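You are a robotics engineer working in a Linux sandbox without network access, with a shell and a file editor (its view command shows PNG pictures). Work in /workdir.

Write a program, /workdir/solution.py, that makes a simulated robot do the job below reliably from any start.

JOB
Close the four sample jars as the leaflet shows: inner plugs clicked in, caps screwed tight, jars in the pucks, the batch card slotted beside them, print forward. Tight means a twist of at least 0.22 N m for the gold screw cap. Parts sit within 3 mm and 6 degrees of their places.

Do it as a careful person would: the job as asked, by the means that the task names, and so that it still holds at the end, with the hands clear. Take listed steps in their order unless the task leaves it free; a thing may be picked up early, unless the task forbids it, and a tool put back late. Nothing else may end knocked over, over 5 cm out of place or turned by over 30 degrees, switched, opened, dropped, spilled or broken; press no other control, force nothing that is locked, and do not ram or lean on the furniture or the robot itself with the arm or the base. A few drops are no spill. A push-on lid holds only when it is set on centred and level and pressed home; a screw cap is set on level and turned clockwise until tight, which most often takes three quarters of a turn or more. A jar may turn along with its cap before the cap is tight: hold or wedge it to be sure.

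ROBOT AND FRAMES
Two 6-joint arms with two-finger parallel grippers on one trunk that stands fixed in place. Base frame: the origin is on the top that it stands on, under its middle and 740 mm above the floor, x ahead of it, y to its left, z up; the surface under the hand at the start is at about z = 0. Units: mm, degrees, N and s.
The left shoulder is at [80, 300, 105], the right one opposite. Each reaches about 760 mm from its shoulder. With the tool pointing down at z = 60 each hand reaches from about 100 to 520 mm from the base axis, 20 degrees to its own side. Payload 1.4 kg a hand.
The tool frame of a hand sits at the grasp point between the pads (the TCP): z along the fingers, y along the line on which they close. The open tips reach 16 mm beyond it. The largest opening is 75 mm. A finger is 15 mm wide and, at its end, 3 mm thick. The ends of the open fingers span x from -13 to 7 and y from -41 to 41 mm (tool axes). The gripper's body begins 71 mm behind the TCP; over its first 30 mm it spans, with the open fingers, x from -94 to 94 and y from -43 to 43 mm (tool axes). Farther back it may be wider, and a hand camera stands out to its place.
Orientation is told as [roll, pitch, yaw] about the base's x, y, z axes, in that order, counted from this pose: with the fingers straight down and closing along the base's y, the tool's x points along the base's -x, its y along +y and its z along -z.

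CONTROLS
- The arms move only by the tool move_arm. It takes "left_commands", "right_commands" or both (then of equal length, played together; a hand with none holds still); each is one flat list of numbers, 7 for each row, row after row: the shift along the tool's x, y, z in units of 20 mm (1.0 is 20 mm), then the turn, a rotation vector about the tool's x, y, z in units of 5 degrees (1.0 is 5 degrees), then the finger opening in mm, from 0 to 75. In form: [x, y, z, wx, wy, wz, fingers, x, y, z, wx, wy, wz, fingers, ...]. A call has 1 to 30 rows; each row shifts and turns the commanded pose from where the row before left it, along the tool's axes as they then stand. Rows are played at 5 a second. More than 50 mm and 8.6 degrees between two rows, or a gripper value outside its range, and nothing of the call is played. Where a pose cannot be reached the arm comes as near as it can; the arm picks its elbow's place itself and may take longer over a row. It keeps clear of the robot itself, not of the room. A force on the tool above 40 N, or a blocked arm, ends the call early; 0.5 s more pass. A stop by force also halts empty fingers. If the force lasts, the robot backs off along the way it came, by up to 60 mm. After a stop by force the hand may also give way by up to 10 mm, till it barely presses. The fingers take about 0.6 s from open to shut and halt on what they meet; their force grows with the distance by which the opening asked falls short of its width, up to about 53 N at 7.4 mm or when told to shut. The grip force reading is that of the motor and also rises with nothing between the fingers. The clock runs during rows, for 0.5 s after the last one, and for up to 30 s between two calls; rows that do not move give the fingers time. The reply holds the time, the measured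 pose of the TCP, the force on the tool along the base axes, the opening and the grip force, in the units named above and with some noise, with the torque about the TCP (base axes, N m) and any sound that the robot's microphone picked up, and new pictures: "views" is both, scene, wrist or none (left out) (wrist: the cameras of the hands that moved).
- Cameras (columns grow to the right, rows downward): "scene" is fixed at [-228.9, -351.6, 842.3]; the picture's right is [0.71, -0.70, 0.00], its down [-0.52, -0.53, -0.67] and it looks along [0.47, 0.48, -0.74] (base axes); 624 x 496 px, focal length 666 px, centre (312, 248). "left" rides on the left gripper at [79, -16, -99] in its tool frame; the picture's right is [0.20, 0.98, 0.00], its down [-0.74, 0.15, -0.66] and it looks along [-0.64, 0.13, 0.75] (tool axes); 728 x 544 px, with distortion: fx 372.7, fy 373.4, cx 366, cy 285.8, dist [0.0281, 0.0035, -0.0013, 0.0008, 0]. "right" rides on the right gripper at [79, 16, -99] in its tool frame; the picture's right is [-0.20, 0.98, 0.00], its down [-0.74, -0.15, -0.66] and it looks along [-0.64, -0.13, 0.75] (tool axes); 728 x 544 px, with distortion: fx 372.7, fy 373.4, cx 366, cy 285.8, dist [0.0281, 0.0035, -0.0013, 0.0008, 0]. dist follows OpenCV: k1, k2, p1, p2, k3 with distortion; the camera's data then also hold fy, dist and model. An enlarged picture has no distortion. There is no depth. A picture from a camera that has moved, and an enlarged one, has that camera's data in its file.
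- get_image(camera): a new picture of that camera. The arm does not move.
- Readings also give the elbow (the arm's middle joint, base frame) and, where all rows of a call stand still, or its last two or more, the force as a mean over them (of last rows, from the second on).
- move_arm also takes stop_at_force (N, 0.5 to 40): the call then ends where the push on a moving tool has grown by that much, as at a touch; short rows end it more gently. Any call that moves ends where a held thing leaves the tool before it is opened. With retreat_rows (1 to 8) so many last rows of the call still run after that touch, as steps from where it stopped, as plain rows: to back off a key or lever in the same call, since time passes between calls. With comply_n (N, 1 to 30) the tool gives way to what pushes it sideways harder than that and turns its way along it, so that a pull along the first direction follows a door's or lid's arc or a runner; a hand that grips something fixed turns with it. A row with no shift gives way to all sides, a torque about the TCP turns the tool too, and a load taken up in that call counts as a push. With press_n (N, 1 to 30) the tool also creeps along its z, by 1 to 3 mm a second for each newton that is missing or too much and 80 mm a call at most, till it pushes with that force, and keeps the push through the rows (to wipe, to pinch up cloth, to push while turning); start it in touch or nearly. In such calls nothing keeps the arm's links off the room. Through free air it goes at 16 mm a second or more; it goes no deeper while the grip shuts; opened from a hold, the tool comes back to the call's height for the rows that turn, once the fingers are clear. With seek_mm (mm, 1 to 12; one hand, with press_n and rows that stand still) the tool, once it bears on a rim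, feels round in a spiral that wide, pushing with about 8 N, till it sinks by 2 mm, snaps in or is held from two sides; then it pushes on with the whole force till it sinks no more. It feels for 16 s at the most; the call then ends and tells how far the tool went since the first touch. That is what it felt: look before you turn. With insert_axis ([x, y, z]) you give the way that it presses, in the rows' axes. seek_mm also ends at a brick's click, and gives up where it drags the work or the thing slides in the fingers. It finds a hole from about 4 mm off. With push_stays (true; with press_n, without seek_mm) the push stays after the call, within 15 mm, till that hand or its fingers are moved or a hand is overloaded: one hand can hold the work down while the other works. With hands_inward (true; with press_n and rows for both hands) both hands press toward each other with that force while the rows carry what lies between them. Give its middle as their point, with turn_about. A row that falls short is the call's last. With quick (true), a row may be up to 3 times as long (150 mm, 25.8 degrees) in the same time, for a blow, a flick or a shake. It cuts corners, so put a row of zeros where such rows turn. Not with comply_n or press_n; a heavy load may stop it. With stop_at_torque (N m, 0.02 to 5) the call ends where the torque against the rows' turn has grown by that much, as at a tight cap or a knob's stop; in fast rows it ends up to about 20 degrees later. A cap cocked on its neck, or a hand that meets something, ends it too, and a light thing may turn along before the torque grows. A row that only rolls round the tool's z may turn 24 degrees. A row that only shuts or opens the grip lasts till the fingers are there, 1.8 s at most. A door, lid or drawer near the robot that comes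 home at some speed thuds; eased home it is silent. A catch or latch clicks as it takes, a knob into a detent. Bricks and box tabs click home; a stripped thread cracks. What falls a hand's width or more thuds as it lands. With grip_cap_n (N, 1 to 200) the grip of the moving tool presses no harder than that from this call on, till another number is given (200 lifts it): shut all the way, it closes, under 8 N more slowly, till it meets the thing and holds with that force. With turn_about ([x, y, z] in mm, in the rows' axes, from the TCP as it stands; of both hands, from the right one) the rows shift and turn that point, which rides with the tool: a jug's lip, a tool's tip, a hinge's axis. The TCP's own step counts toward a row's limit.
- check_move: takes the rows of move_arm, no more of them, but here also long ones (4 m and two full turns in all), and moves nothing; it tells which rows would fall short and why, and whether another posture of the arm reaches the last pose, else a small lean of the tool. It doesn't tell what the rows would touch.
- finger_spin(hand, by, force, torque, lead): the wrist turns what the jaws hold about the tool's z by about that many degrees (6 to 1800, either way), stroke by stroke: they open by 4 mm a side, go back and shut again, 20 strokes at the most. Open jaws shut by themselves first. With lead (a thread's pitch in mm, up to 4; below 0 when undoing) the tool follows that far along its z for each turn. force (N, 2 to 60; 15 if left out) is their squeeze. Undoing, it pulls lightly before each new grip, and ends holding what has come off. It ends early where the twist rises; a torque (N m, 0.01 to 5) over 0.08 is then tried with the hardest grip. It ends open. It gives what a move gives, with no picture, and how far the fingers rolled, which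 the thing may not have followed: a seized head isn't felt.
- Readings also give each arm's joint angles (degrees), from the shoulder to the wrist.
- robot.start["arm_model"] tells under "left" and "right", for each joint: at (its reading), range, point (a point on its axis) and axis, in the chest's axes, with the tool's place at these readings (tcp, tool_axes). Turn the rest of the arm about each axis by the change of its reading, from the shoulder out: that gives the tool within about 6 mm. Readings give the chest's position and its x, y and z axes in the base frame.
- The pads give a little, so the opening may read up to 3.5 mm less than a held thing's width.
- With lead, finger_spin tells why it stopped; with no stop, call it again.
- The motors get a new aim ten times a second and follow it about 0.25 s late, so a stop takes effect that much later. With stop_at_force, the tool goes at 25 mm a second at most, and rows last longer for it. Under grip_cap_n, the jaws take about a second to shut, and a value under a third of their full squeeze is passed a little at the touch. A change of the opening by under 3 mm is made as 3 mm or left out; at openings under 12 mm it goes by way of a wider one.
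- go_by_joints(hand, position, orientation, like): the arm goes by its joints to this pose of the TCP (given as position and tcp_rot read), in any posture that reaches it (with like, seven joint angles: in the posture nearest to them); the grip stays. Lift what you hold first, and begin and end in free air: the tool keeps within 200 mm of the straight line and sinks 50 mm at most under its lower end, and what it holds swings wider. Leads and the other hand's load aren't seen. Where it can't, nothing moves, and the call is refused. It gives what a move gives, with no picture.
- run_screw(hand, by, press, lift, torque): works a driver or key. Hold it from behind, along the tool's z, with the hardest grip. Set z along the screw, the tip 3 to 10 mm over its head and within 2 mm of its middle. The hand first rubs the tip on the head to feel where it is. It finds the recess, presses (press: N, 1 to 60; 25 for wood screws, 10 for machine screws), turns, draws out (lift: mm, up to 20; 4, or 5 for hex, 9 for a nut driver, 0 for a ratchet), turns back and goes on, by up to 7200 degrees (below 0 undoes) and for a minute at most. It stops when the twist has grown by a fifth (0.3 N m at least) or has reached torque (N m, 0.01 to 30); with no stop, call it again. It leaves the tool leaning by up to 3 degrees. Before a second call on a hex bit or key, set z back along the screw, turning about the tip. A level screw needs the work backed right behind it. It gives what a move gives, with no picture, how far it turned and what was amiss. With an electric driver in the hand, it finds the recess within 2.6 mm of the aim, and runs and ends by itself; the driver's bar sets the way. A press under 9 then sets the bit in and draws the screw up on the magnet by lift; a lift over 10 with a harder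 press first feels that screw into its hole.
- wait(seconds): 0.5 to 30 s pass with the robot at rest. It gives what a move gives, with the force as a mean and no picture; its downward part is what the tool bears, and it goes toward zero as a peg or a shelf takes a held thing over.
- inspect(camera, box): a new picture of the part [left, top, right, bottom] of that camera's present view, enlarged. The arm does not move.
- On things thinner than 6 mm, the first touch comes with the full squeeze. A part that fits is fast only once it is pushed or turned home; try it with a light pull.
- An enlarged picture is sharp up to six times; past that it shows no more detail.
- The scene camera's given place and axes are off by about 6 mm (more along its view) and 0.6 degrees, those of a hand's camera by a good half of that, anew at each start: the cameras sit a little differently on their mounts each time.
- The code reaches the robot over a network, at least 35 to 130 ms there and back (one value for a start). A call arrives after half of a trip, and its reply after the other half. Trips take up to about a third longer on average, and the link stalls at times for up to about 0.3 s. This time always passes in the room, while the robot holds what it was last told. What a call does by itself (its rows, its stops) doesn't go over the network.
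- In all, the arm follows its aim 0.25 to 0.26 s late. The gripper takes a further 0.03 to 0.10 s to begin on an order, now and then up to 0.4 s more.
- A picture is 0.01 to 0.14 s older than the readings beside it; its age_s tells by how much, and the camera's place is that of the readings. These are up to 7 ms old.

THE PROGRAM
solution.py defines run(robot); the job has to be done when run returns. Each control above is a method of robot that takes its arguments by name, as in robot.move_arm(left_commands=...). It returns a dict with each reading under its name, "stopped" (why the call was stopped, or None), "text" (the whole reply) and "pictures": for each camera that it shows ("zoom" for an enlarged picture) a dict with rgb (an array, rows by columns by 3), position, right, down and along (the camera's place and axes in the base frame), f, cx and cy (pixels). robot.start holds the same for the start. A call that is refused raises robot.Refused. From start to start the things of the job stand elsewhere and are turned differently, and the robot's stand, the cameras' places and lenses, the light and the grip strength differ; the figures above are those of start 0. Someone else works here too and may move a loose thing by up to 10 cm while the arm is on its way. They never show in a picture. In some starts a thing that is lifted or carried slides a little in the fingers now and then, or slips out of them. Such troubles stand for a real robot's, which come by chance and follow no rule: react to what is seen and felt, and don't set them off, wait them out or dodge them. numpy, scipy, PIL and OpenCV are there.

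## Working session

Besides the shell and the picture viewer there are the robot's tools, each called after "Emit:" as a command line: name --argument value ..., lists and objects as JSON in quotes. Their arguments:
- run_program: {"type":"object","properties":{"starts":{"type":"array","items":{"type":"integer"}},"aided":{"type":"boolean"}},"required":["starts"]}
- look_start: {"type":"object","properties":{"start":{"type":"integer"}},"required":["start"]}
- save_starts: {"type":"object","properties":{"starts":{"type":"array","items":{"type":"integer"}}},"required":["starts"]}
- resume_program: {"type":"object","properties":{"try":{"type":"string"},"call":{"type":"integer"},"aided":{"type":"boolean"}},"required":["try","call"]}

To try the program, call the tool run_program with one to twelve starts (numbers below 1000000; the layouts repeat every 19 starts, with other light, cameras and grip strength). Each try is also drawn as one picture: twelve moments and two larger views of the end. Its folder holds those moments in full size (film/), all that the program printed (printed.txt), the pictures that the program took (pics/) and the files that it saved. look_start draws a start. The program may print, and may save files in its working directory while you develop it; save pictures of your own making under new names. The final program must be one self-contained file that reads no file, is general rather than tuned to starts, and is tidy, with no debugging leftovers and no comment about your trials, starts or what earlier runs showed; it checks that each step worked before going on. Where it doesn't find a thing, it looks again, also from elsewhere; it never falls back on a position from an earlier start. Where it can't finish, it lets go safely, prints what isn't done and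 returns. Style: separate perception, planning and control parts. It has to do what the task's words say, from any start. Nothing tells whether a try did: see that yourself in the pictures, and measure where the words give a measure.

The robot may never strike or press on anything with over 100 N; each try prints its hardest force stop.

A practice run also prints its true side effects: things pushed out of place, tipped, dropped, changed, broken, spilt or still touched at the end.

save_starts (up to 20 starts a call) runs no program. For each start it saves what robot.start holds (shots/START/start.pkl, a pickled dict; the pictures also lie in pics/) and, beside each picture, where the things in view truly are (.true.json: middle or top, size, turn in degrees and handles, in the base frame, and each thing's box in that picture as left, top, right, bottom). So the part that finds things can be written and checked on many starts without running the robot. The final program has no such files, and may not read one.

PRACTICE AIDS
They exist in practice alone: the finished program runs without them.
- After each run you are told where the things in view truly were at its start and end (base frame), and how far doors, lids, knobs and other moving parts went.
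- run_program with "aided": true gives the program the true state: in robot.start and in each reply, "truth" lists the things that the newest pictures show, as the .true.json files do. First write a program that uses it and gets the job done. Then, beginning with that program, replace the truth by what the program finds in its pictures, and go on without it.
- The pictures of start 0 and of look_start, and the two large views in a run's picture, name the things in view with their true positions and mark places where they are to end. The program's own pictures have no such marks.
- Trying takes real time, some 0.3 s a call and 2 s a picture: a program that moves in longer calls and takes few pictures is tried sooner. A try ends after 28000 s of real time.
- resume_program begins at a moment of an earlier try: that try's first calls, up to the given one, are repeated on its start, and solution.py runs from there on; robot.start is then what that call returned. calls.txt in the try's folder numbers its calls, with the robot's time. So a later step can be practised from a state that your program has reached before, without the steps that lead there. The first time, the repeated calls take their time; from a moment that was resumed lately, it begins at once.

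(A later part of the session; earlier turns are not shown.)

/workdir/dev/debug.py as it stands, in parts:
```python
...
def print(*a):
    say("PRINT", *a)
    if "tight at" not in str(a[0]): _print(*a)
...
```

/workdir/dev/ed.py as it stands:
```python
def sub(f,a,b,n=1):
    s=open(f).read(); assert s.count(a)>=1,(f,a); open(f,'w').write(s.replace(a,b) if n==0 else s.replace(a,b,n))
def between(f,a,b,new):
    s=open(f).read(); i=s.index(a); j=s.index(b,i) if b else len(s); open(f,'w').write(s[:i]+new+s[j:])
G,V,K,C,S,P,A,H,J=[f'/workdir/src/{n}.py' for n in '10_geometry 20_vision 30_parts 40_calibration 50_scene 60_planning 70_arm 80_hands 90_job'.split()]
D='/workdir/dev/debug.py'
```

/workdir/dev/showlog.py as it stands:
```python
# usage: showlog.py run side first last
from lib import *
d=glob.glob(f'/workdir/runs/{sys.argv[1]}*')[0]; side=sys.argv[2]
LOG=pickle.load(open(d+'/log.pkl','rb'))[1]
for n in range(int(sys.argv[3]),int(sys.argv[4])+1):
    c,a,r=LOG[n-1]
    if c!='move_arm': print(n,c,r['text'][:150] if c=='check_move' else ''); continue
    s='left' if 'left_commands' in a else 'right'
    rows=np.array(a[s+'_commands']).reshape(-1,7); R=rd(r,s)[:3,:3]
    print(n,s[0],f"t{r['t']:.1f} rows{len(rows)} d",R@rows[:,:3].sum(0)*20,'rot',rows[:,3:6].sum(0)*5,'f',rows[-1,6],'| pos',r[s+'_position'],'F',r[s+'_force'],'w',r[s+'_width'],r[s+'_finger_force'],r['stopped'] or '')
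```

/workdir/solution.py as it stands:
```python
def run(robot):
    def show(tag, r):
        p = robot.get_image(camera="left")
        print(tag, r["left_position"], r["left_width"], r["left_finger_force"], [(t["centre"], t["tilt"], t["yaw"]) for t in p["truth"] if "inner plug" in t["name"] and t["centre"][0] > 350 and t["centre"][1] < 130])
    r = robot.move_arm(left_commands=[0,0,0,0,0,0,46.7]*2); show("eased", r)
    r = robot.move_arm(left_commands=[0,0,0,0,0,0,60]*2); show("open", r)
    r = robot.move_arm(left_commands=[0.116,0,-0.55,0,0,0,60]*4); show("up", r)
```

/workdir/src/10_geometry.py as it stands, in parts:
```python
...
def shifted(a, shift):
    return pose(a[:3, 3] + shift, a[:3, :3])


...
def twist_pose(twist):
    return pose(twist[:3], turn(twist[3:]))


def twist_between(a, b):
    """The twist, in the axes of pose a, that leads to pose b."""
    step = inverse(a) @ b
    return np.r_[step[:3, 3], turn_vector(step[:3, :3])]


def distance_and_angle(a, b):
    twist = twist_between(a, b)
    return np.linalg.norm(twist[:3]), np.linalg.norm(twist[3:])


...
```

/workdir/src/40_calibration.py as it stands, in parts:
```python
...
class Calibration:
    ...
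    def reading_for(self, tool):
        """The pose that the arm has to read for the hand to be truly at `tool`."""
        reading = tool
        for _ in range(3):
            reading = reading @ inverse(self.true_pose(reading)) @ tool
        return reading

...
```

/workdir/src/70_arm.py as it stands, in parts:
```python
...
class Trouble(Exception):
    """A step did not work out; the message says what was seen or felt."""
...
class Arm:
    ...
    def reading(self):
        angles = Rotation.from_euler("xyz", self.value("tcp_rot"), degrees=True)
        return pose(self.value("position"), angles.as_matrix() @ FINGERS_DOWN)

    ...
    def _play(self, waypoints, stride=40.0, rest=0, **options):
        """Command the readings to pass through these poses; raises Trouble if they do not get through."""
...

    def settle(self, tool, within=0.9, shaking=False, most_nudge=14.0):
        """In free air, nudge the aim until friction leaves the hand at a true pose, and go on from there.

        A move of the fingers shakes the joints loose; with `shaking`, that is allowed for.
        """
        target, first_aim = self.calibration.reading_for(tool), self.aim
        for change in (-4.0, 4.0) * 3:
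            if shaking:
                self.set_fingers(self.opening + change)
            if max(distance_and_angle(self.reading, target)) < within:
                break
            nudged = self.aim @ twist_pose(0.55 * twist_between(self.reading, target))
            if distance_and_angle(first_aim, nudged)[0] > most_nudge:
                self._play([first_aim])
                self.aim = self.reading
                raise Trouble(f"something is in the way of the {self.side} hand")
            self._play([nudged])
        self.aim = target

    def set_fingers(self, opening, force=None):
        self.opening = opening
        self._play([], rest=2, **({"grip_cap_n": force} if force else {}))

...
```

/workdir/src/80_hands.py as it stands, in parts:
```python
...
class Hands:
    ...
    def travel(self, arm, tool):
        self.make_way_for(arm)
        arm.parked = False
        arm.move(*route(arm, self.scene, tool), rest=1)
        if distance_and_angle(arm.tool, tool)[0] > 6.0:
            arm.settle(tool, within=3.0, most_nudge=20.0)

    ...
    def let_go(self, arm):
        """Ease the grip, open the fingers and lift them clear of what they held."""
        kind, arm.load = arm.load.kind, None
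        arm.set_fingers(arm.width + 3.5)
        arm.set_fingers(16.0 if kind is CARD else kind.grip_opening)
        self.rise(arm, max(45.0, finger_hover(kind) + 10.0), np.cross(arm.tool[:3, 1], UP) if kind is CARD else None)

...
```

```bash
cd /workdir && cat > /tmp/head.py <<'EOF'
def show(robot, tag, r):
    p = robot.get_image(camera="left")
    print(tag, r["left_position"], r["left_force"], r["left_width"], r["left_finger_force"], r["stopped"], [(t["centre"], t["foot_top_z"], t["tilt"], t["yaw"]) for t in p["truth"] if "inner plug" in t["name"] and t["centre"][0] > 350 and t["centre"][1] < 130])
EOF
cat /tmp/head.py > solution.py; cat >> solution.py <<'EOF'
def run(robot):
    show(robot, "before", robot.start)
    z = robot.inspect(camera="left", box=[270, 150, 470, 310])
    r = robot.move_arm(left_commands=[0,0,0,0,0,0,0]*3, grip_cap_n=3); show(robot, "cap 3", r)
    z = robot.inspect(camera="left", box=[270, 150, 470, 310])
    r = robot.move_arm(left_commands=[0,0,0,0,0,0,47.5]*2); show(robot, "eased", r)
    r = robot.move_arm(left_commands=[0,0,0,0,0,0,60]*2); show(robot, "open", r)
EOF
```

```text
(no output)
```

Emit:
resume_program --try "055_start211" --call 224 --aided true

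```text
start 211: the program ran to its end; ended at 372 s after 9 calls; force stops 0; side effects: none; picture: runs/057_start211/film.png
truly, at the start (base frame, mm): sample jar middle [216.0, 106.0, 21.0], turned -51.0 degrees; sample jar middle [311.0, 50.0, 21.0], turned 144.0 degrees; sample jar middle [167.0, -12.0, 21.0], turned 117.0 degrees; sample jar middle [277.0, -41.0, 21.0], turned 13.0 degrees; batch card middle [516.0, -274.0, 47.0], turned -67.0 degrees; white inner plug middle [197.0, 266.0, 24.0], turned -90.0 degrees; gold screw cap middle [132.0, -141.0, 11.0], turned 79.0 degrees; white inner plug middle [197.0, 200.0, 24.0], turned -90.0 degrees; gold screw cap middle [165.0, -323.0, 11.0], turned -157.0 degrees; white inner plug middle [263.0, 266.0, 24.0], turned -90.0 degrees; gold screw cap middle [315.0, -196.0, 11.0], turned -86.0 degrees; white inner plug middle [263.0, 200.0, 24.0], turned -90.0 degrees; gold screw cap middle [214.0, -207.0, 11.0], turned -88.0 degrees; card stand middle [516.0, -274.0, 14.0], turned -67.0 degrees; plug board middle [230.0, 233.0, 10.0], turned -90.0 degrees; leaflet middle [632.0, 48.0, 133.0], turned -81.0 degrees
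truly, at the end (base frame, mm): sample jar middle [421.0, 166.0, 51.0], turned -51.0 degrees; sample jar middle [420.0, -86.0, 51.0], turned 150.0 degrees; sample jar middle [419.0, 82.0, 51.0], turned 127.0 degrees; sample jar middle [420.0, -2.0, 51.0], turned 31.0 degrees; batch card middle [516.0, -274.0, 47.0], turned -67.0 degrees; gold screw cap middle [132.0, -141.0, 11.0], turned 79.0 degrees; white inner plug middle [197.0, 200.0, 24.0], turned -90.0 degrees; gold screw cap middle [165.0, -323.0, 11.0], turned -157.0 degrees; white inner plug middle [419.0, 83.0, 71.0], turned -123.0 degrees; gold screw cap middle [315.0, -196.0, 11.0], turned -86.0 degrees; white inner plug middle [421.0, 166.0, 70.0], turned -84.0 degrees; gold screw cap middle [214.0, -207.0, 11.0], turned -88.0 degrees; leaflet middle [632.0, 48.0, 133.0], turned -81.0 degrees; plug board middle [230.0, 233.0, 10.0], turned -90.0 degrees; card stand middle [516.0, -274.0, 14.0], turned -67.0 degrees
before [417.8, 66.0, 98.1] [-0.1, 0.1, 1.4] 43.2 13.9 None [([421.0, 81.0, 73.0], [68.0, 78.0], 4, -126.0)]
cap 3 [417.7, 66.0, 98.0] [-1.6, 0.7, -0.8] 43.5 7.4 None [([421.0, 81.0, 73.0], [68.0, 78.0], 4, -126.0)]
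eased [417.9, 65.7, 95.6] [-0.6, 0.4, 0.8] 47.3 0.1 None [([419.0, 83.0, 71.0], [67.0, 74.0], 0, -123.0)]
open [418.2, 65.9, 95.5] [-0.5, 0.3, -0.3] 60.5 0.0 None [([419.0, 83.0, 71.0], [67.0, 74.0], 0, -123.0)]
```

```bash
cd /workdir && cat /tmp/head.py > solution.py; cat >> solution.py <<'EOF'
def run(robot):
    r = robot.move_arm(left_commands=[0,0,0,0,0,0,0]*3); show(robot, "same cap", r)
    r = robot.move_arm(left_commands=[0,0,0,0,0,0,47.0]*2); show(robot, "eased", r)
    for k in range(3):
        r = robot.move_arm(left_commands=[0,0,0,0,0,0,0]*2, grip_cap_n=12); show(robot, "shut", r)
        r = robot.move_arm(left_commands=[0,0,0,0,0,0,0]*2, grip_cap_n=1); show(robot, "cap 1", r)
        r = robot.move_arm(left_commands=[0,0,0,0,0,0,0]*2); show(robot, "cap 1", r)
        r = robot.move_arm(left_commands=[0,0,0,0,0,0,47.0]*2); show(robot, "eased", r)
        break
EOF
grep -n "PLUG = " -A6 src/30_parts.py; grep -n "^class Kind" -A32 src/30_parts.py
```

```text
241:PLUG = Kind("plug", 4, PLUG_RADIUS, PLUG_HEIGHT, stands_at=PEDESTAL_HEIGHT,
242-            seat=66.5, entry=4.5, lowered_to=1.0, proud=6.0, play=2.2, seen_within=(2.5, 2.8, 3.0),
243-            grip_width=44.6, grip_opening=60.0, grip_force=15.0, tips_at=2.9,
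244-            outline=plug_outline, full_outline=plug_outline, least_support=0.8, looks_right=looks_like_plug,
245-            rings=((22.5, -1), (17.0, 0.6)), ring_height=PLUG_HEIGHT,
246-            faces=((22.3, 6.5, 1), (17.4, 7.0, 1), (22.3, 6.5, -1), (17.7, 0.0, -1)), girth_at=5.7,
247-            falls_upright=79.0, may_drop=45.0)
204:class Kind:
205-    """What is known of a kind of part. Heights over the table are those of its underside."""
206-    name: str
207-    count: int
208-    radius: float
209-    height: float
210-    stands_at: float        # where it is laid out
211-    seat: float             # where it ends up in the rack
212-    entry: float            # how far over its seat it may first touch
213-    lowered_to: float       # the height over its seat that the hand aims at to set it down
214-    proud: float            # how far over its seat it may be then
215-    play: float             # and how far aside
216-    seen_within: tuple      # how far aside, how high and how tilted it may seem when seated
217-    grip_width: float
218-    grip_opening: float
219-    grip_force: float
220-    tips_at: float          # height of the fingertips over its underside
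221-    outline: object         # as it stands
222-    full_outline: object    # as it is held or has fallen
223-    least_support: float
224-    slides_by: tuple = (2, 2, 3, 4, 4, 0.01)    # in the fingers, as deviations of a twist
225-    looks_right: object = None
226-    rings: tuple = ()       # (radius, step) of the edges in its top face
227-    ring_height: float = 0.0
228-    faces: tuple = ()       # (radius, height, +1 if it shows from above and -1 if from below) of its clearest circles
229-    girth_at: float = 0.0   # the height at which it is widest
230-    falls_upright: float = 0.0  # the tilt from which it still comes to stand
231-    may_drop: float = 4.0
232-    first_turn: float = 0.0     # by which the hand that sets it in the rack turns it
233-
234-
235-JAR = Kind("jar", 4, JAR_RADIUS, JAR_HEIGHT, stands_at=0.0,
236-           seat=PUCK_FLOOR, entry=12.0, lowered_to=-3.5, proud=5.0, play=2.5, seen_within=(4.0, 6.0, 6.0),
```

Emit:
resume_program --try "055_start211" --call 224 --aided true

```text
start 211: the program ran to its end; ended at 376 s after 12 calls; force stops 0; side effects: none; picture: runs/058_start211/film.png
truly, at the start (base frame, mm): sample jar middle [216.0, 106.0, 21.0], turned -51.0 degrees; sample jar middle [311.0, 50.0, 21.0], turned 144.0 degrees; sample jar middle [167.0, -12.0, 21.0], turned 117.0 degrees; sample jar middle [277.0, -41.0, 21.0], turned 13.0 degrees; batch card middle [516.0, -274.0, 47.0], turned -67.0 degrees; white inner plug middle [197.0, 266.0, 24.0], turned -90.0 degrees; gold screw cap middle [132.0, -141.0, 11.0], turned 79.0 degrees; white inner plug middle [197.0, 200.0, 24.0], turned -90.0 degrees; gold screw cap middle [165.0, -323.0, 11.0], turned -157.0 degrees; white inner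 plug middle [263.0, 266.0, 24.0], turned -90.0 degrees; gold screw cap middle [315.0, -196.0, 11.0], turned -86.0 degrees; white inner plug middle [263.0, 200.0, 24.0], turned -90.0 degrees; gold screw cap middle [214.0, -207.0, 11.0], turned -88.0 degrees; card stand middle [516.0, -274.0, 14.0], turned -67.0 degrees; plug board middle [230.0, 233.0, 10.0], turned -90.0 degrees; leaflet middle [632.0, 48.0, 133.0], turned -81.0 degrees
truly, at the end (base frame, mm): sample jar middle [421.0, 166.0, 51.0], turned -51.0 degrees; sample jar middle [420.0, -86.0, 51.0], turned 150.0 degrees; sample jar middle [419.0, 82.0, 51.0], turned 127.0 degrees; sample jar middle [420.0, -2.0, 51.0], turned 31.0 degrees; batch card middle [516.0, -274.0, 47.0], turned -67.0 degrees; gold screw cap middle [132.0, -141.0, 11.0], turned 79.0 degrees; white inner plug middle [197.0, 200.0, 24.0], turned -90.0 degrees; gold screw cap middle [165.0, -323.0, 11.0], turned -157.0 degrees; white inner plug middle [424.0, 79.0, 73.0], turned -138.0 degrees; gold screw cap middle [315.0, -196.0, 11.0], turned -86.0 degrees; white inner plug middle [421.0, 166.0, 70.0], turned -84.0 degrees; gold screw cap middle [214.0, -207.0, 11.0], turned -88.0 degrees; leaflet middle [632.0, 48.0, 133.0], turned -81.0 degrees; plug board middle [230.0, 233.0, 10.0], turned -90.0 degrees; card stand middle [516.0, -274.0, 14.0], turned -67.0 degrees
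same cap [417.7, 65.9, 98.1] [0.1, 0.0, 1.3] 43.2 13.8 None [([421.0, 81.0, 73.0], [68.0, 78.0], 4, -126.0)]
eased [417.9, 65.7, 96.1] [-0.5, 0.9, 0.5] 47.3 0.0 None [([421.0, 81.0, 73.0], [67.0, 79.0], 6, -126.0)]
shut [417.7, 65.9, 96.2] [0.5, -0.3, 0.1] 43.2 12.0 None [([425.0, 78.0, 80.0], [74.0, 86.0], 6, -136.0)]
cap 1 [417.8, 66.1, 96.2] [-0.2, -1.0, 0.6] 43.5 6.2 None [([425.0, 78.0, 80.0], [74.0, 86.0], 6, -136.0)]
cap 1 [417.4, 65.5, 96.2] [0.3, 0.0, 0.2] 43.5 5.7 None [([425.0, 78.0, 80.0], [74.0, 86.0], 6, -136.0)]
eased [417.4, 65.6, 96.3] [0.9, -0.6, 0.4] 46.6 0.1 None [([424.0, 79.0, 73.0], [62.0, 85.0], 19, -138.0)]
```

```bash
cd /workdir; grep -n -B12 -A14 "did not go down" runs/055_start123/dev.txt | cut -c1-220; echo; grep -n -B4 -A8 "no longer" runs/055_start203/dev.txt | cut -c1-220; echo; grep -n -B4 -A22 "lost the jar$" runs/055_start213/dev.txt | cut -c1-240
```

```text
181-[785 #531]   confirm cap True 0.79/107 r0.00/0 [97.3 39.   0. ] moved [ 0.5 -0.1  0. ] dz 0.7 T[95, 42]z[0.0, 21.0]t0y0
182-[794 #540]   grip w 55.0 36.3
183-[794 #540]   tips at 5.0
184-[802 #545]   held 0.74/123 [ 1.1 -0.5 -0.  -0.8 -0.8 -0. ] R0.73/154 w 55.0 at [420.7 161.7 104.6] t2 T[420, 163]z[94.0, 116.0]t1y135
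185-[804 #547]   held 0.88/142 [-1.1  0.7  0.4  0.8 -0.3 -0. ] R0.70/161 w 55.0 at [419.9 164.7  92.7] t0 T[420, 165]z[82.0, 104.0]t1y136
186-[806 #549]   held 0.87/142 [-0.2  0.1  0.  -0.1  0.1  0. ] R0.68/157 w 55.0 at [419.5 164.2  91.8] t0 T[420, 164]z[80.0, 103.0]t1y136
187-[814 #558]   held 0.48/76 [-3.7 -4.2 -2.  -1.8  0.4  0. ] R0.73/156 w 55.0 at [421.5 163.5 103.6] t0 T[421, 164]z[89.0, 119.0]t7y136
188-[816 #560]   held 0.45/74 [-0.3  0.2  1.9  0.2  1.6  0. ] R0.72/161 w 55.0 at [420.4 163.6  93.5] t0 T[420, 164]z[78.0, 109.0]t7y136
189-[822 #565]   WIGGLE
190-[829 #571]   held 0.33/53 [ 0.5  0.3 -1.  -0.8  2.  -0. ] R0.70/150 w 55.0 at [422.4 163.7 101.7] t0 T[421, 164]z[83.0, 121.0]t13y135
191-[830 #573]   held 0.44/73 [-0.1 -1.9 -7.9  1.1  1.7 -0. ] R0.74/161 w 55.0 at [422.9 163.6  91.4] t0 T[422, 164]z[73.0, 110.0]t12y135
192-[836 #579]   WIGGLE
193:[841 #582] PRINT the cap of puck 4: the cap did not go down into its place
194-[841 #582]   RECOVER
195-[848 #587]   let go tilt 1 low 3.3 at [294.5 197.8] hand tilt 41 [-0.4, -0.5, 2.2]
196-[856 #593]  strangers ['[294. 199.  10.]t0q0.77S T[294, 200]z[0.0, 21.0]t0y134', '[295. 199.  10.]t0q0.70S T[294, 200]z[0.0, 21.0]t0y134', '[295. 199.  10.]t0q0.70S T[294, 200]z[0.0, 21.0]t0y134', '[295. 199.  10.]t0
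197-[856 #593] searched cap missing 0 [294. 199.  10.]t0 [0, 1, 2]
198-[856 #594] PLAN left cap [294.4 198.5   0. ] -> [420.4 163.8  57.5] merit 13.4 lean 12 grip [-3.5  0.  22.9] heading 0 
199-[860 #596]   confirm cap True 0.91/124 R0.82/224 [293.9 198.7   0. ] moved [-0.5  0.2  0. ] dz 0.6 T[294, 200]z[0.0, 21.0]t0y134
200-[862 #598]   confirm cap True 0.89/121 R0.84/128 [293.4 198.5   0. ] moved [-0.5 -0.2  0. ] dz 0.6 T[294, 200]z[0.0, 21.0]t0y134
201-[868 #603]   grip w 54.8 39.4
202-[868 #603]   tips at 4.1
203-[873 #607]   held 0.83/133 [ 0.8  0.   0.4 -0.  -0.3 -0. ] R0.77/204 w 54.8 at [420.4 162.  101. ] t0 T[420, 162]z[90.0, 112.0]t0y166
204-[874 #609]   held 0.78/126 [ 0.2  0.  -0.   0.1 -0.2  0. ] R0.67/174 w 54.8 at [420.1 162.8  88.3] t0 T[420, 163]z[78.0, 99.0]t0y166
205-[882 #617]   down [-0.5 -0.2  2.6 -0.1 -0.2 -0. ] [-1.0, 0.4, 3.4]
206-[886 #620]   turn 60 F7
207-[893 #624]   stand_over cap left lean 30 stroke 104.0 merit 13.6

108-[433 #298] PLAN left cap [172.6 -50.9   0. ] -> [424.6 265.8  57.5] merit 13.1 lean 12 grip [-3.5  0.  22.9] heading 0 
109-[438 #300]   confirm cap False 0.16/22 R0.77/79 [172.6 -50.9   0. ] moved [0. 0. 0.] dz 1.1 
110-[438 #300]  strangers ['[178.  -1.  10.]t0q0.87S T[184, -4]z[0.0, 21.0]t0y30', '[177.  -1.  10.]t0q0.81S T[184, -4]z[0.0, 21.0]t0y30', '[177.  -1.  10.]t0q0.80S T[184, -4]z[0.0, 21.0]t0y30', '[177.  -1.  10.]t0q0.80S
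111-[438 #300] searched cap missing 0 [265. -80.  10.]t0 [ 208. -170.   10.]t0 [ 112. -160.   10.]t0 [178.  -1.  10.]t0 []
112:[438 #300] PRINT the cap of puck 1: a cap was no longer where it had been seen
113-[438 #300]   RECOVER
114-[443 #303] PLAN left cap [177.7  -0.6   0. ] -> [424.6 265.8  57.5] merit 13.4 lean 12 grip [-3.5  0.  22.9] heading 0 
115-[446 #305]   confirm cap False 0.19/26 R0.88/64 [177.7  -0.6   0. ] moved [0. 0. 0.] dz 0.8 T[185, 21]z[0.0, 21.0]t0y29
116-[446 #305]  strangers ['[180.  31.  10.]t0q0.83S T[185, 21]z[0.0, 21.0]t0y29', '[180.  32.  10.]t0q0.78S T[185, 21]z[0.0, 21.0]t0y29', '[180.  32.  10.]t0q0.78S T[185, 21]z[0.0, 21.0]t0y29', '[180.  32.  10.]t0q0.77S
117-[446 #305] searched cap missing 0 [265. -80.  10.]t0 [ 208. -170.   10.]t0 [ 112. -160.   10.]t0 [180.  31.  10.]t0 []
118:[446 #305] PRINT the cap of puck 1: a cap was no longer where it had been seen
119-[446 #305]   RECOVER
120-[452 #308] PLAN left cap [180.1  31.4   0. ] -> [424.6 265.8  57.5] merit 13.5 lean 12 grip [-3.5  0.  22.9] heading 0 
121-[455 #310]   confirm cap True 0.93/126 R0.90/73 [180.3  30.9   0. ] moved [ 0.1 -0.4  0. ] dz 0.6 T[185, 21]z[0.0, 21.0]t0y29
122-[457 #312]   confirm cap True 0.82/111 r0.94/31 [179.2  30.5   0. ] moved [-1.  -0.5  0. ] dz 0.4 T[185, 21]z[0.0, 21.0]t0y29
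123-[463 #317]   grip w 55.2 32.3
124-[463 #317]   tips at 4.6
125-[470 #321]   held 0.94/150 [ 0.7 -0.3  0.   0.3 -0.2  0. ] R0.79/66 w 55.2 at [428.3 264.8 101.8] t0 T[424, 265]z[91.0, 112.0]t0y120
126-[471 #323]   held 0.97/155 [ 0.  0. -0.  0. -0.  0.] R0.77/66 w 55.2 at [426.7 265.   88.1] t0 T[422, 265]z[77.0, 99.0]t0y120

42-[223 #118]   confirm jar True 0.92/129 R0.78/275 [ 336.5 -107.3    0. ] moved [-0.3  0.3  0. ] dz 0.4 T[342, -109]z[0.0, 41.0]t0y-12
43-[234 #128]   grip w 52.5 30.9
44-[234 #128]   tips at 16.3
45-[238 #131]    * stopped in row 8 (right hand): the held thing left the tool; the commanded pose is now the measured one
46:[238 #131] PRINT the jar of puck 3: the right arm lost the jar
47-[238 #131]   RECOVER
48-[242 #136]  strangers []
49-[247 #139]  strangers ['[295. -70.  36.]t180q0.61 T[289, -54]z[0.0, 41.0]t180y141', '[285. -51.  20.]t180q0.66 T[289, -54]z[0.0, 41.0]t180y141', '[295. -70.  36.]t180q0.61 T[289, -54]z[0.0, 41.0]t180y141', '[285. -51.  20.]t180q0.67 T[28
50-[276 #157]  strangers ['[285. -52.  24.]t179q0.68 T[289, -54]z[0.0, 41.0]t180y141', '[277. -59.  41.]t179q0.65 T[289, -54]z[0.0, 41.0]t180y141', '[285. -52.  24.]t179q0.68 T[289, -54]z[0.0, 41.0]t180y141', '[277. -59.  41.]t179q0.64 T[28
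51-[276 #157]  strangers ['[287. -65.  40.]t179q0.64 T[289, -54]z[0.0, 41.0]t180y141', '[286. -53.  23.]t179q0.69 T[289, -54]z[0.0, 41.0]t180y141', '[287. -65.  40.]t179q0.63 T[289, -54]z[0.0, 41.0]t180y141', '[286. -52.  23.]t179q0.68 T[28
52-[276 #157]  strangers ['[273. -49.  40.]t179q0.64 T[289, -54]z[0.0, 41.0]t180y141', '[285. -52.  23.]t179q0.72 T[289, -54]z[0.0, 41.0]t180y141', '[273. -48.  43.]t163q0.64 T[289, -54]z[0.0, 41.0]t180y141', '[273. -48.  40.]t179q0.66 T[28
53-[276 #157]  strangers ['[272. -64.  33.]t180q0.66 T[289, -54]z[0.0, 41.0]t180y141', '[286. -51.  20.]t179q0.68 T[289, -54]z[0.0, 41.0]t180y141']
54-[276 #157]  strangers ['[288. -70.  33.]t180q0.62 T[289, -54]z[0.0, 41.0]t180y141', '[286. -51.  20.]t180q0.73 T[289, -54]z[0.0, 41.0]t180y141', '[288. -70.  33.]t180q0.62 T[289, -54]z[0.0, 41.0]t180y141', '[286. -51.  20.]t180q0.73 T[28
55-[276 #157]  strangers ['[268. -48.  33.]t180q0.63 T[289, -54]z[0.0, 41.0]t180y141', '[288. -52.  19.]t180q0.74 T[289, -54]z[0.0, 41.0]t180y141', '[268. -48.  33.]t180q0.64 T[289, -54]z[0.0, 41.0]t180y141']
56-[276 #157]   likeliest of 6 views for [285.5 -50.8  20. ] t180 -> [287.7 -52.5  19. ] t180 T[289, -54]z[0.0, 41.0]t180y141
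57-[276 #157] searched jar missing 0 [334.  16.  20.]t0 [288. -52.  19.]t180 [0, 1]
58-[276 #158] PLAN right jar [287.8 -52.5  39.5] -> None merit -79.3 lean -42 grip [ 7.3  0.  35.3] heading 103 
59-[322 #166] PRINT the jar of puck 3: the fingers shut to 0.0 mm, which is no jar
60-[322 #166]   RECOVER
61-[330 #171]  strangers ['[277. -59.  43.]t179q0.63 T[293, -50]z[0.0, 41.0]t180y140', '[288. -51.  24.]t179q0.65 T[293, -50]z[0.0, 41.0]t180y140', '[276. -58.  45.]t162q0.66 T[293, -50]z[0.0, 41.0]t180y140', '[276. -58.  45.]t162q0.65 T[29
62-[358 #189]  strangers ['[388. -22.  49.]t168q0.63 ', '[276. -60.  44.]t179q0.64 T[293, -50]z[0.0, 41.0]t180y140', '[287. -51.  24.]t179q0.67 T[293, -50]z[0.0, 41.0]t180y140', '[276. -60.  44.]t179q0.63 T[293, -50]z[0.0, 41.0]t180y140', '
63-[358 #189]  strangers ['[289. -68.  38.]t180q0.66 T[293, -50]z[0.0, 41.0]t180y140', '[288. -51.  22.]t180q0.63 T[293, -50]z[0.0, 41.0]t180y140', '[289. -68.  38.]t180q0.67 T[293, -50]z[0.0, 41.0]t180y140', '[288. -49.  20.]t179q0.67 T[29
64-[358 #189]  strangers []
65-[358 #189]  strangers ['[273. -64.  36.]t180q0.64 T[293, -50]z[0.0, 41.0]t180y140', '[288. -50.  21.]t179q0.64 T[293, -50]z[0.0, 41.0]t180y140', '[273. -64.  36.]t180q0.64 T[293, -50]z[0.0, 41.0]t180y140', '[289. -50.  20.]t179q0.63 T[29
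66-[358 #189]  strangers ['[288. -49.  20.]t180q0.67 T[293, -50]z[0.0, 41.0]t180y140', '[289. -70.  36.]t180q0.64 T[293, -50]z[0.0, 41.0]t180y140', '[288. -49.  20.]t180q0.69 T[293, -50]z[0.0, 41.0]t180y140']
67-[358 #189]  strangers ['[269. -48.  36.]t180q0.62 T[293, -50]z[0.0, 41.0]t180y140', '[289. -50.  20.]t180q0.60 T[293, -50]z[0.0, 41.0]t180y140', '[269. -48.  36.]t180q0.61 T[293, -50]z[0.0, 41.0]t180y140', '[290. -50.  20.]t180q0.60 T[29
68-[358 #189]   likeliest of 6 views for [276.4 -58.1  44.8] t162 -> [288.3 -49.1  20.4] t179 T[293, -50]z[0.0, 41.0]t180y140
```

```bash
cd /workdir && python3 dev/showlog.py 055_start123 left 543 560 2>&1 | cut -c1-200; sed -n 172,182p runs/055_start123/dev.txt | cut -c1-200; sed -n 235,275p src/30_parts.py
```

```text
543 l t801.8 rows30 d [ -6.59 311.64  51.79] rot [ -73.32   -0.12 -114.89] f 0.0 | pos [413.3, 161.2, 120.4] F [-0.1, -0.5, 1.4] w 55.0 36.2 
544 l t802.5 rows1 d [0. 0. 0.] rot [0. 0. 0.] f 0.0 | pos [413.3, 161.8, 120.5] F [-0.1, 0.0, 0.5] w 55.0 36.7 
545 get_image 
546 l t804.0 rows2 d [ -0.53   1.39 -13.09] rot [-0.88  0.97  0.36] f 0.0 | pos [414.0, 163.5, 108.1] F [-0.3, 0.2, 0.1] w 55.0 36.6 
547 get_image 
548 l t805.5 rows2 d [ 1.37 -0.76 -0.41] rot [ 0.58  0.3  -0.51] f 0.0 | pos [413.9, 163.4, 107.1] F [-1.5, 0.3, -0.6] w 55.0 36.5 
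549 get_image 
550 l t806.6 rows1 d [ 0.3   0.35 -2.67] rot [-0.14 -0.06  0.01] f 0.0 | pos [414.6, 162.8, 104.5] F [-0.3, -0.5, -0.7] w 55.0 36.4 
551 l t807.4 rows1 d [ 0.12  0.07 -0.68] rot [-0.11 -0.15  0.06] f 0.0 | pos [413.8, 162.7, 102.7] F [-0.5, -0.1, 0.1] w 55.0 36.3 
552 l t808.2 rows1 d [0.56 0.13 0.31] rot [-0.09 -0.26  0.02] f 0.0 | pos [414.1, 162.6, 101.4] F [0.1, -0.2, -0.4] w 55.0 36.5 
553 l t808.9 rows1 d [0.39 0.18 1.02] rot [-0.09 -0.09  0.02] f 0.0 | pos [413.9, 162.4, 101.5] F [-0.5, 0.3, -0.4] w 55.0 36.9 
554 l t809.7 rows1 d [0.5  0.29 0.97] rot [-0.12 -0.09 -0.03] f 0.0 | pos [415.3, 162.4, 103.6] F [-1.3, 0.9, -1.9] w 55.0 36.1 
555 l t811.6 rows7 d [  0.4   -0.35 -21.61] rot [0.02 0.   0.02] f 0.0 | pos [417.0, 161.8, 87.9] F [-0.3, -0.2, 3.3] w 55.0 36.3 
556 l t812.8 rows3 d [-0.01  0.04 24.26] rot [ 0.01 -0.02  0.  ] f 0.0 | pos [414.5, 163.3, 104.0] F [-0.7, -0.2, -0.1] w 55.0 36.6 
557 l t814.2 rows4 d [-0.11  0.04 12.13] rot [ 0.01 -0.01  0.  ] f 0.0 | pos [415.3, 161.4, 118.9] F [-1.4, 1.7, -0.6] w 55.0 36.7 
558 get_image 
559 l t815.8 rows2 d [ -0.35  -1.12 -12.24] rot [0.13 0.09 0.04] f 0.0 | pos [414.5, 161.9, 108.9] F [-2.1, 0.9, 0.3] w 55.0 36.5 
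560 get_image 
[748 #508]   grip w 55.0 51.3
[754 #511]   turn 104 F14
[761 #514]   grip w 54.6 51.3
[771 #522]   feel F36 twist 0.37
[774 #525]   seated cap 0.82/111 R0.74/171 [ 0.3  0.2  0.2 -0.2 -0.2  0. ] T[421, 248]z[58.0, 79.0]t0y78
[774 #525] PRINT cap 3 is tight at 0.32 N m
[774 #525] == the cap of puck 4 real 976
[774 #526] PLAN left cap [97.9 38.4  0. ] -> [420.4 163.8  57.5] merit 9.6 lean 40 grip [-8.5  0.  21.9] heading -60 
[783 #529]   confirm cap True 0.76/103 r0.00/0 [96.7 39.1  0. ] moved [-1.1  0.7  0. ] dz 1.5 T[95, 42]z[0.0, 21.0]t0y0
[785 #531]   confirm cap True 0.79/107 r0.00/0 [97.3 39.   0. ] moved [ 0.5 -0.1  0. ] dz 0.7 T[95, 42]z[0.0, 21.0]t0y0
[794 #540]   grip w 55.0 36.3
JAR = Kind("jar", 4, JAR_RADIUS, JAR_HEIGHT, stands_at=0.0,
           seat=PUCK_FLOOR, entry=12.0, lowered_to=-3.5, proud=5.0, play=2.5, seen_within=(4.0, 6.0, 6.0),
           grip_width=54.0, grip_opening=75.0, grip_force=30.0, tips_at=16.0,
           outline=jar_outline, full_outline=jar_outline, least_support=0.65, looks_right=looks_like_jar,
           rings=((19.3, -1),), ring_height=31.2,
           faces=((19.0, 31.2, 1), (20.1, 6.7, -1), (22.3, 9.4, -1)), girth_at=14.0, falls_upright=25.0)
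PLUG = Kind("plug", 4, PLUG_RADIUS, PLUG_HEIGHT, stands_at=PEDESTAL_HEIGHT,
            seat=66.5, entry=4.5, lowered_to=1.0, proud=6.0, play=2.2, seen_within=(2.5, 2.8, 3.0),
            grip_width=44.6, grip_opening=60.0, grip_force=15.0, tips_at=2.9,
            outline=plug_outline, full_outline=plug_outline, least_support=0.8, looks_right=looks_like_plug,
            rings=((22.5, -1), (17.0, 0.6)), ring_height=PLUG_HEIGHT,
            faces=((22.3, 6.5, 1), (17.4, 7.0, 1), (22.3, 6.5, -1), (17.7, 0.0, -1)), girth_at=5.7,
            falls_upright=79.0, may_drop=45.0)
CAP = Kind("cap", 4, CAP_RADIUS, CAP_HEIGHT, stands_at=0.0,
           seat=57.5, entry=16.5, lowered_to=-1.5, proud=5.5, play=2.8, seen_within=(3.5, 6.0, 4.0),
           grip_width=56.0, grip_opening=72.0, grip_force=40.0, tips_at=5.0,
           outline=cap_outline, full_outline=full_cap_outline, least_support=0.6, looks_right=looks_like_cap,
           rings=((28.0, -1), (24.0, 0.5)), ring_height=CAP_HEIGHT, first_turn=60.0,
           faces=((24.3, 21.0, 1), (27.5, 20.0, 1), (23.7, 0.0, -1), (27.4, 0.0, -1)), girth_at=10.5,
           falls_upright=35.0)
CARD = Kind("card", 1, 31.0, CARD_HEIGHT, stands_at=CARD_FOOT,
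            seat=12.0, entry=15.5, lowered_to=-2.0, proud=4.0, play=3.5, seen_within=(3.0, 3.0, 6.0),
            grip_width=2.0, grip_opening=44.0, grip_force=25.0, tips_at=27.0,
            outline=card_outline, full_outline=full_card_outline, least_support=0.8,
            slides_by=(0.4, 2.5, 2.5, 4, 0.4, 0.4))
KINDS = (JAR, PLUG, CAP, CARD)


@dataclass(eq=False)
class Thing:
    """A loose part: its kind, where it stands, and how well it was seen there (0 to 1)."""
    kind: object
    pose: np.ndarray
    quality: float

    @property
    def position(self):
        return self.pose[:3, 3]

    @property
    def middle(self):
```

```bash
cd /workdir && python3 - <<'EOF'
import sys; sys.path.insert(0,'/workdir/dev')
from ed import *
sub(K,"proud=5.5, play=2.8,","proud=5.5, play=4.0,")
sub(K,"proud=5.0, play=2.5,","proud=5.0, play=3.5,")
sub(H,"""        arm.set_fingers(arm.width + 3.5)
        arm.set_fingers(16.0 if kind is CARD else kind.grip_opening)
""","""        arm.set_fingers(0.0, 2.0)
        arm.set_fingers(arm.width + 3.5)
        arm.set_fingers(16.0 if kind is CARD else kind.grip_opening, kind.grip_force)
""")
between(A,"    def settle(","    def set_fingers(",'''    def settle(self, tool, within=0.9, shaking=False, most_strain=14.0):
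        """In free air, nudge the aim until friction leaves the hand at a true pose, and go on from there.

        The aim may get `most_strain` mm farther ahead of the hand than it was.
        A move of the fingers shakes the joints loose; with `shaking`, that is allowed for.
        """
        target, first_lead = self.calibration.reading_for(tool), self.aim[:3, 3] - self.reading[:3, 3]
        first_aim, first_reading = self.aim, self.reading
        for change in (-4.0, 4.0) * 3:
            if shaking:
                self.set_fingers(self.opening + change)
            if max(distance_and_angle(self.reading, target)) < within:
                break
            miss = twist_between(self.reading, target)
            nudged = self.aim @ twist_pose(miss * min(0.55, 12.0 / np.linalg.norm(miss[:3])))
            if np.linalg.norm(nudged[:3, 3] - self.reading[:3, 3] - first_lead) > most_strain:
                self._play([shifted(first_aim, self.reading[:3, 3] - first_reading[:3, 3])])
                self.aim = self.reading
                raise Trouble(f"something is in the way of the {self.side} hand")
            self._play([nudged])
        self.aim = target

''')
sub(H,"most_nudge=20.0","most_strain=20.0")
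EOF
grep -n "def between" -A8 dev/ed.py; sed -n 148,180p src/70_arm.py; cat dev/resume.py; grep -n "def shifted" -A4 src/10_geometry.py
```

```text
3:def between(f,a,b,new):
4-    s=open(f).read(); i=s.index(a); j=s.index(b,i) if b else len(s); open(f,'w').write(s[:i]+new+s[j:])
5-G,V,K,C,S,P,A,H,J=[f'/workdir/src/{n}.py' for n in '10_geometry 20_vision 30_parts 40_calibration 50_scene 60_planning 70_arm 80_hands 90_job'.split()]
6-D='/workdir/dev/debug.py'
    def push(self, tools, force, **options):
        """Pass through true poses while exerting a force."""
        self._play([self.loaded(self.calibration.reading_for(tool), force) for tool in tools], **options)

    def settle(self, tool, within=0.9, shaking=False, most_strain=14.0):
        """In free air, nudge the aim until friction leaves the hand at a true pose, and go on from there.

        The aim may get `most_strain` mm farther ahead of the hand than it was.
        A move of the fingers shakes the joints loose; with `shaking`, that is allowed for.
        """
        target, first_lead = self.calibration.reading_for(tool), self.aim[:3, 3] - self.reading[:3, 3]
        first_aim, first_reading = self.aim, self.reading
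        for change in (-4.0, 4.0) * 3:
            if shaking:
                self.set_fingers(self.opening + change)
            if max(distance_and_angle(self.reading, target)) < within:
                break
            miss = twist_between(self.reading, target)
            nudged = self.aim @ twist_pose(miss * min(0.55, 12.0 / np.linalg.norm(miss[:3])))
            if np.linalg.norm(nudged[:3, 3] - self.reading[:3, 3] - first_lead) > most_strain:
                self._play([shifted(first_aim, self.reading[:3, 3] - first_reading[:3, 3])])
                self.aim = self.reading
                raise Trouble(f"something is in the way of the {self.side} hand")
            self._play([nudged])
        self.aim = target

    def set_fingers(self, opening, force=None):
        self.opening = opening
        self._play([], rest=2, **({"grip_cap_n": force} if force else {}))

    # ---- the hand's camera

    def look(self):


# ---- dev only: take up a logged run at the beginning of one of its attempts
import json as _json
from PIL import Image as _Image
def restore(robot, run, call):
    folder = f"/workdir/runs/{run}/"
    start, _, _, snaps = pickle.load(open(folder + "log.pkl", "rb"))
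    what, s = snaps[call]
    start["pictures"] = {h: dict(_json.load(open(folder + f"pics/000_{h}.json")), rgb=np.array(_Image.open(folder + f"pics/000_{h}.png").convert("RGB"))) for h in ("left", "right")}
    class Proxy:
        def __getattr__(self, name): return start if name == "start" else getattr(robot, name)
    job = Job(Proxy()); kinds = {k.name: k for k in KINDS}; sc = job.scene
    job.link.latest = s["latest"]; _L[0] = job.link; _calls[0] = call
    for arm, a in zip(job.hands.arms, s["arms"]):
        arm.calibration.state, arm.calibration.covariance, arm.calibration.angles = a["state"], a["covariance"], a["angles"]
        arm.aim, arm.opening, arm.parked, arm.tool_in_camera = a["aim"], a["opening"], a["parked"], a["tool_in_camera"]
        arm.load = a["load"] and Load(kinds[a["load"][0]], *a["load"][1:])
    sc.rack, sc.emptied = s["rack"], s["emptied"]
    sc.things = [Thing(kinds[k], p, q) for k, p, q in s["things"]]; sc.seated = [(kinds[k], i) for k, i in s["seated"]]
    say("RESUMED", what)
    return job
def experiment(f):
    global _run
    _run = f
50:def shifted(a, shift):
51-    return pose(a[:3, 3] + shift, a[:3, :3])
52-
53-
54-def raised(a, height):
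```

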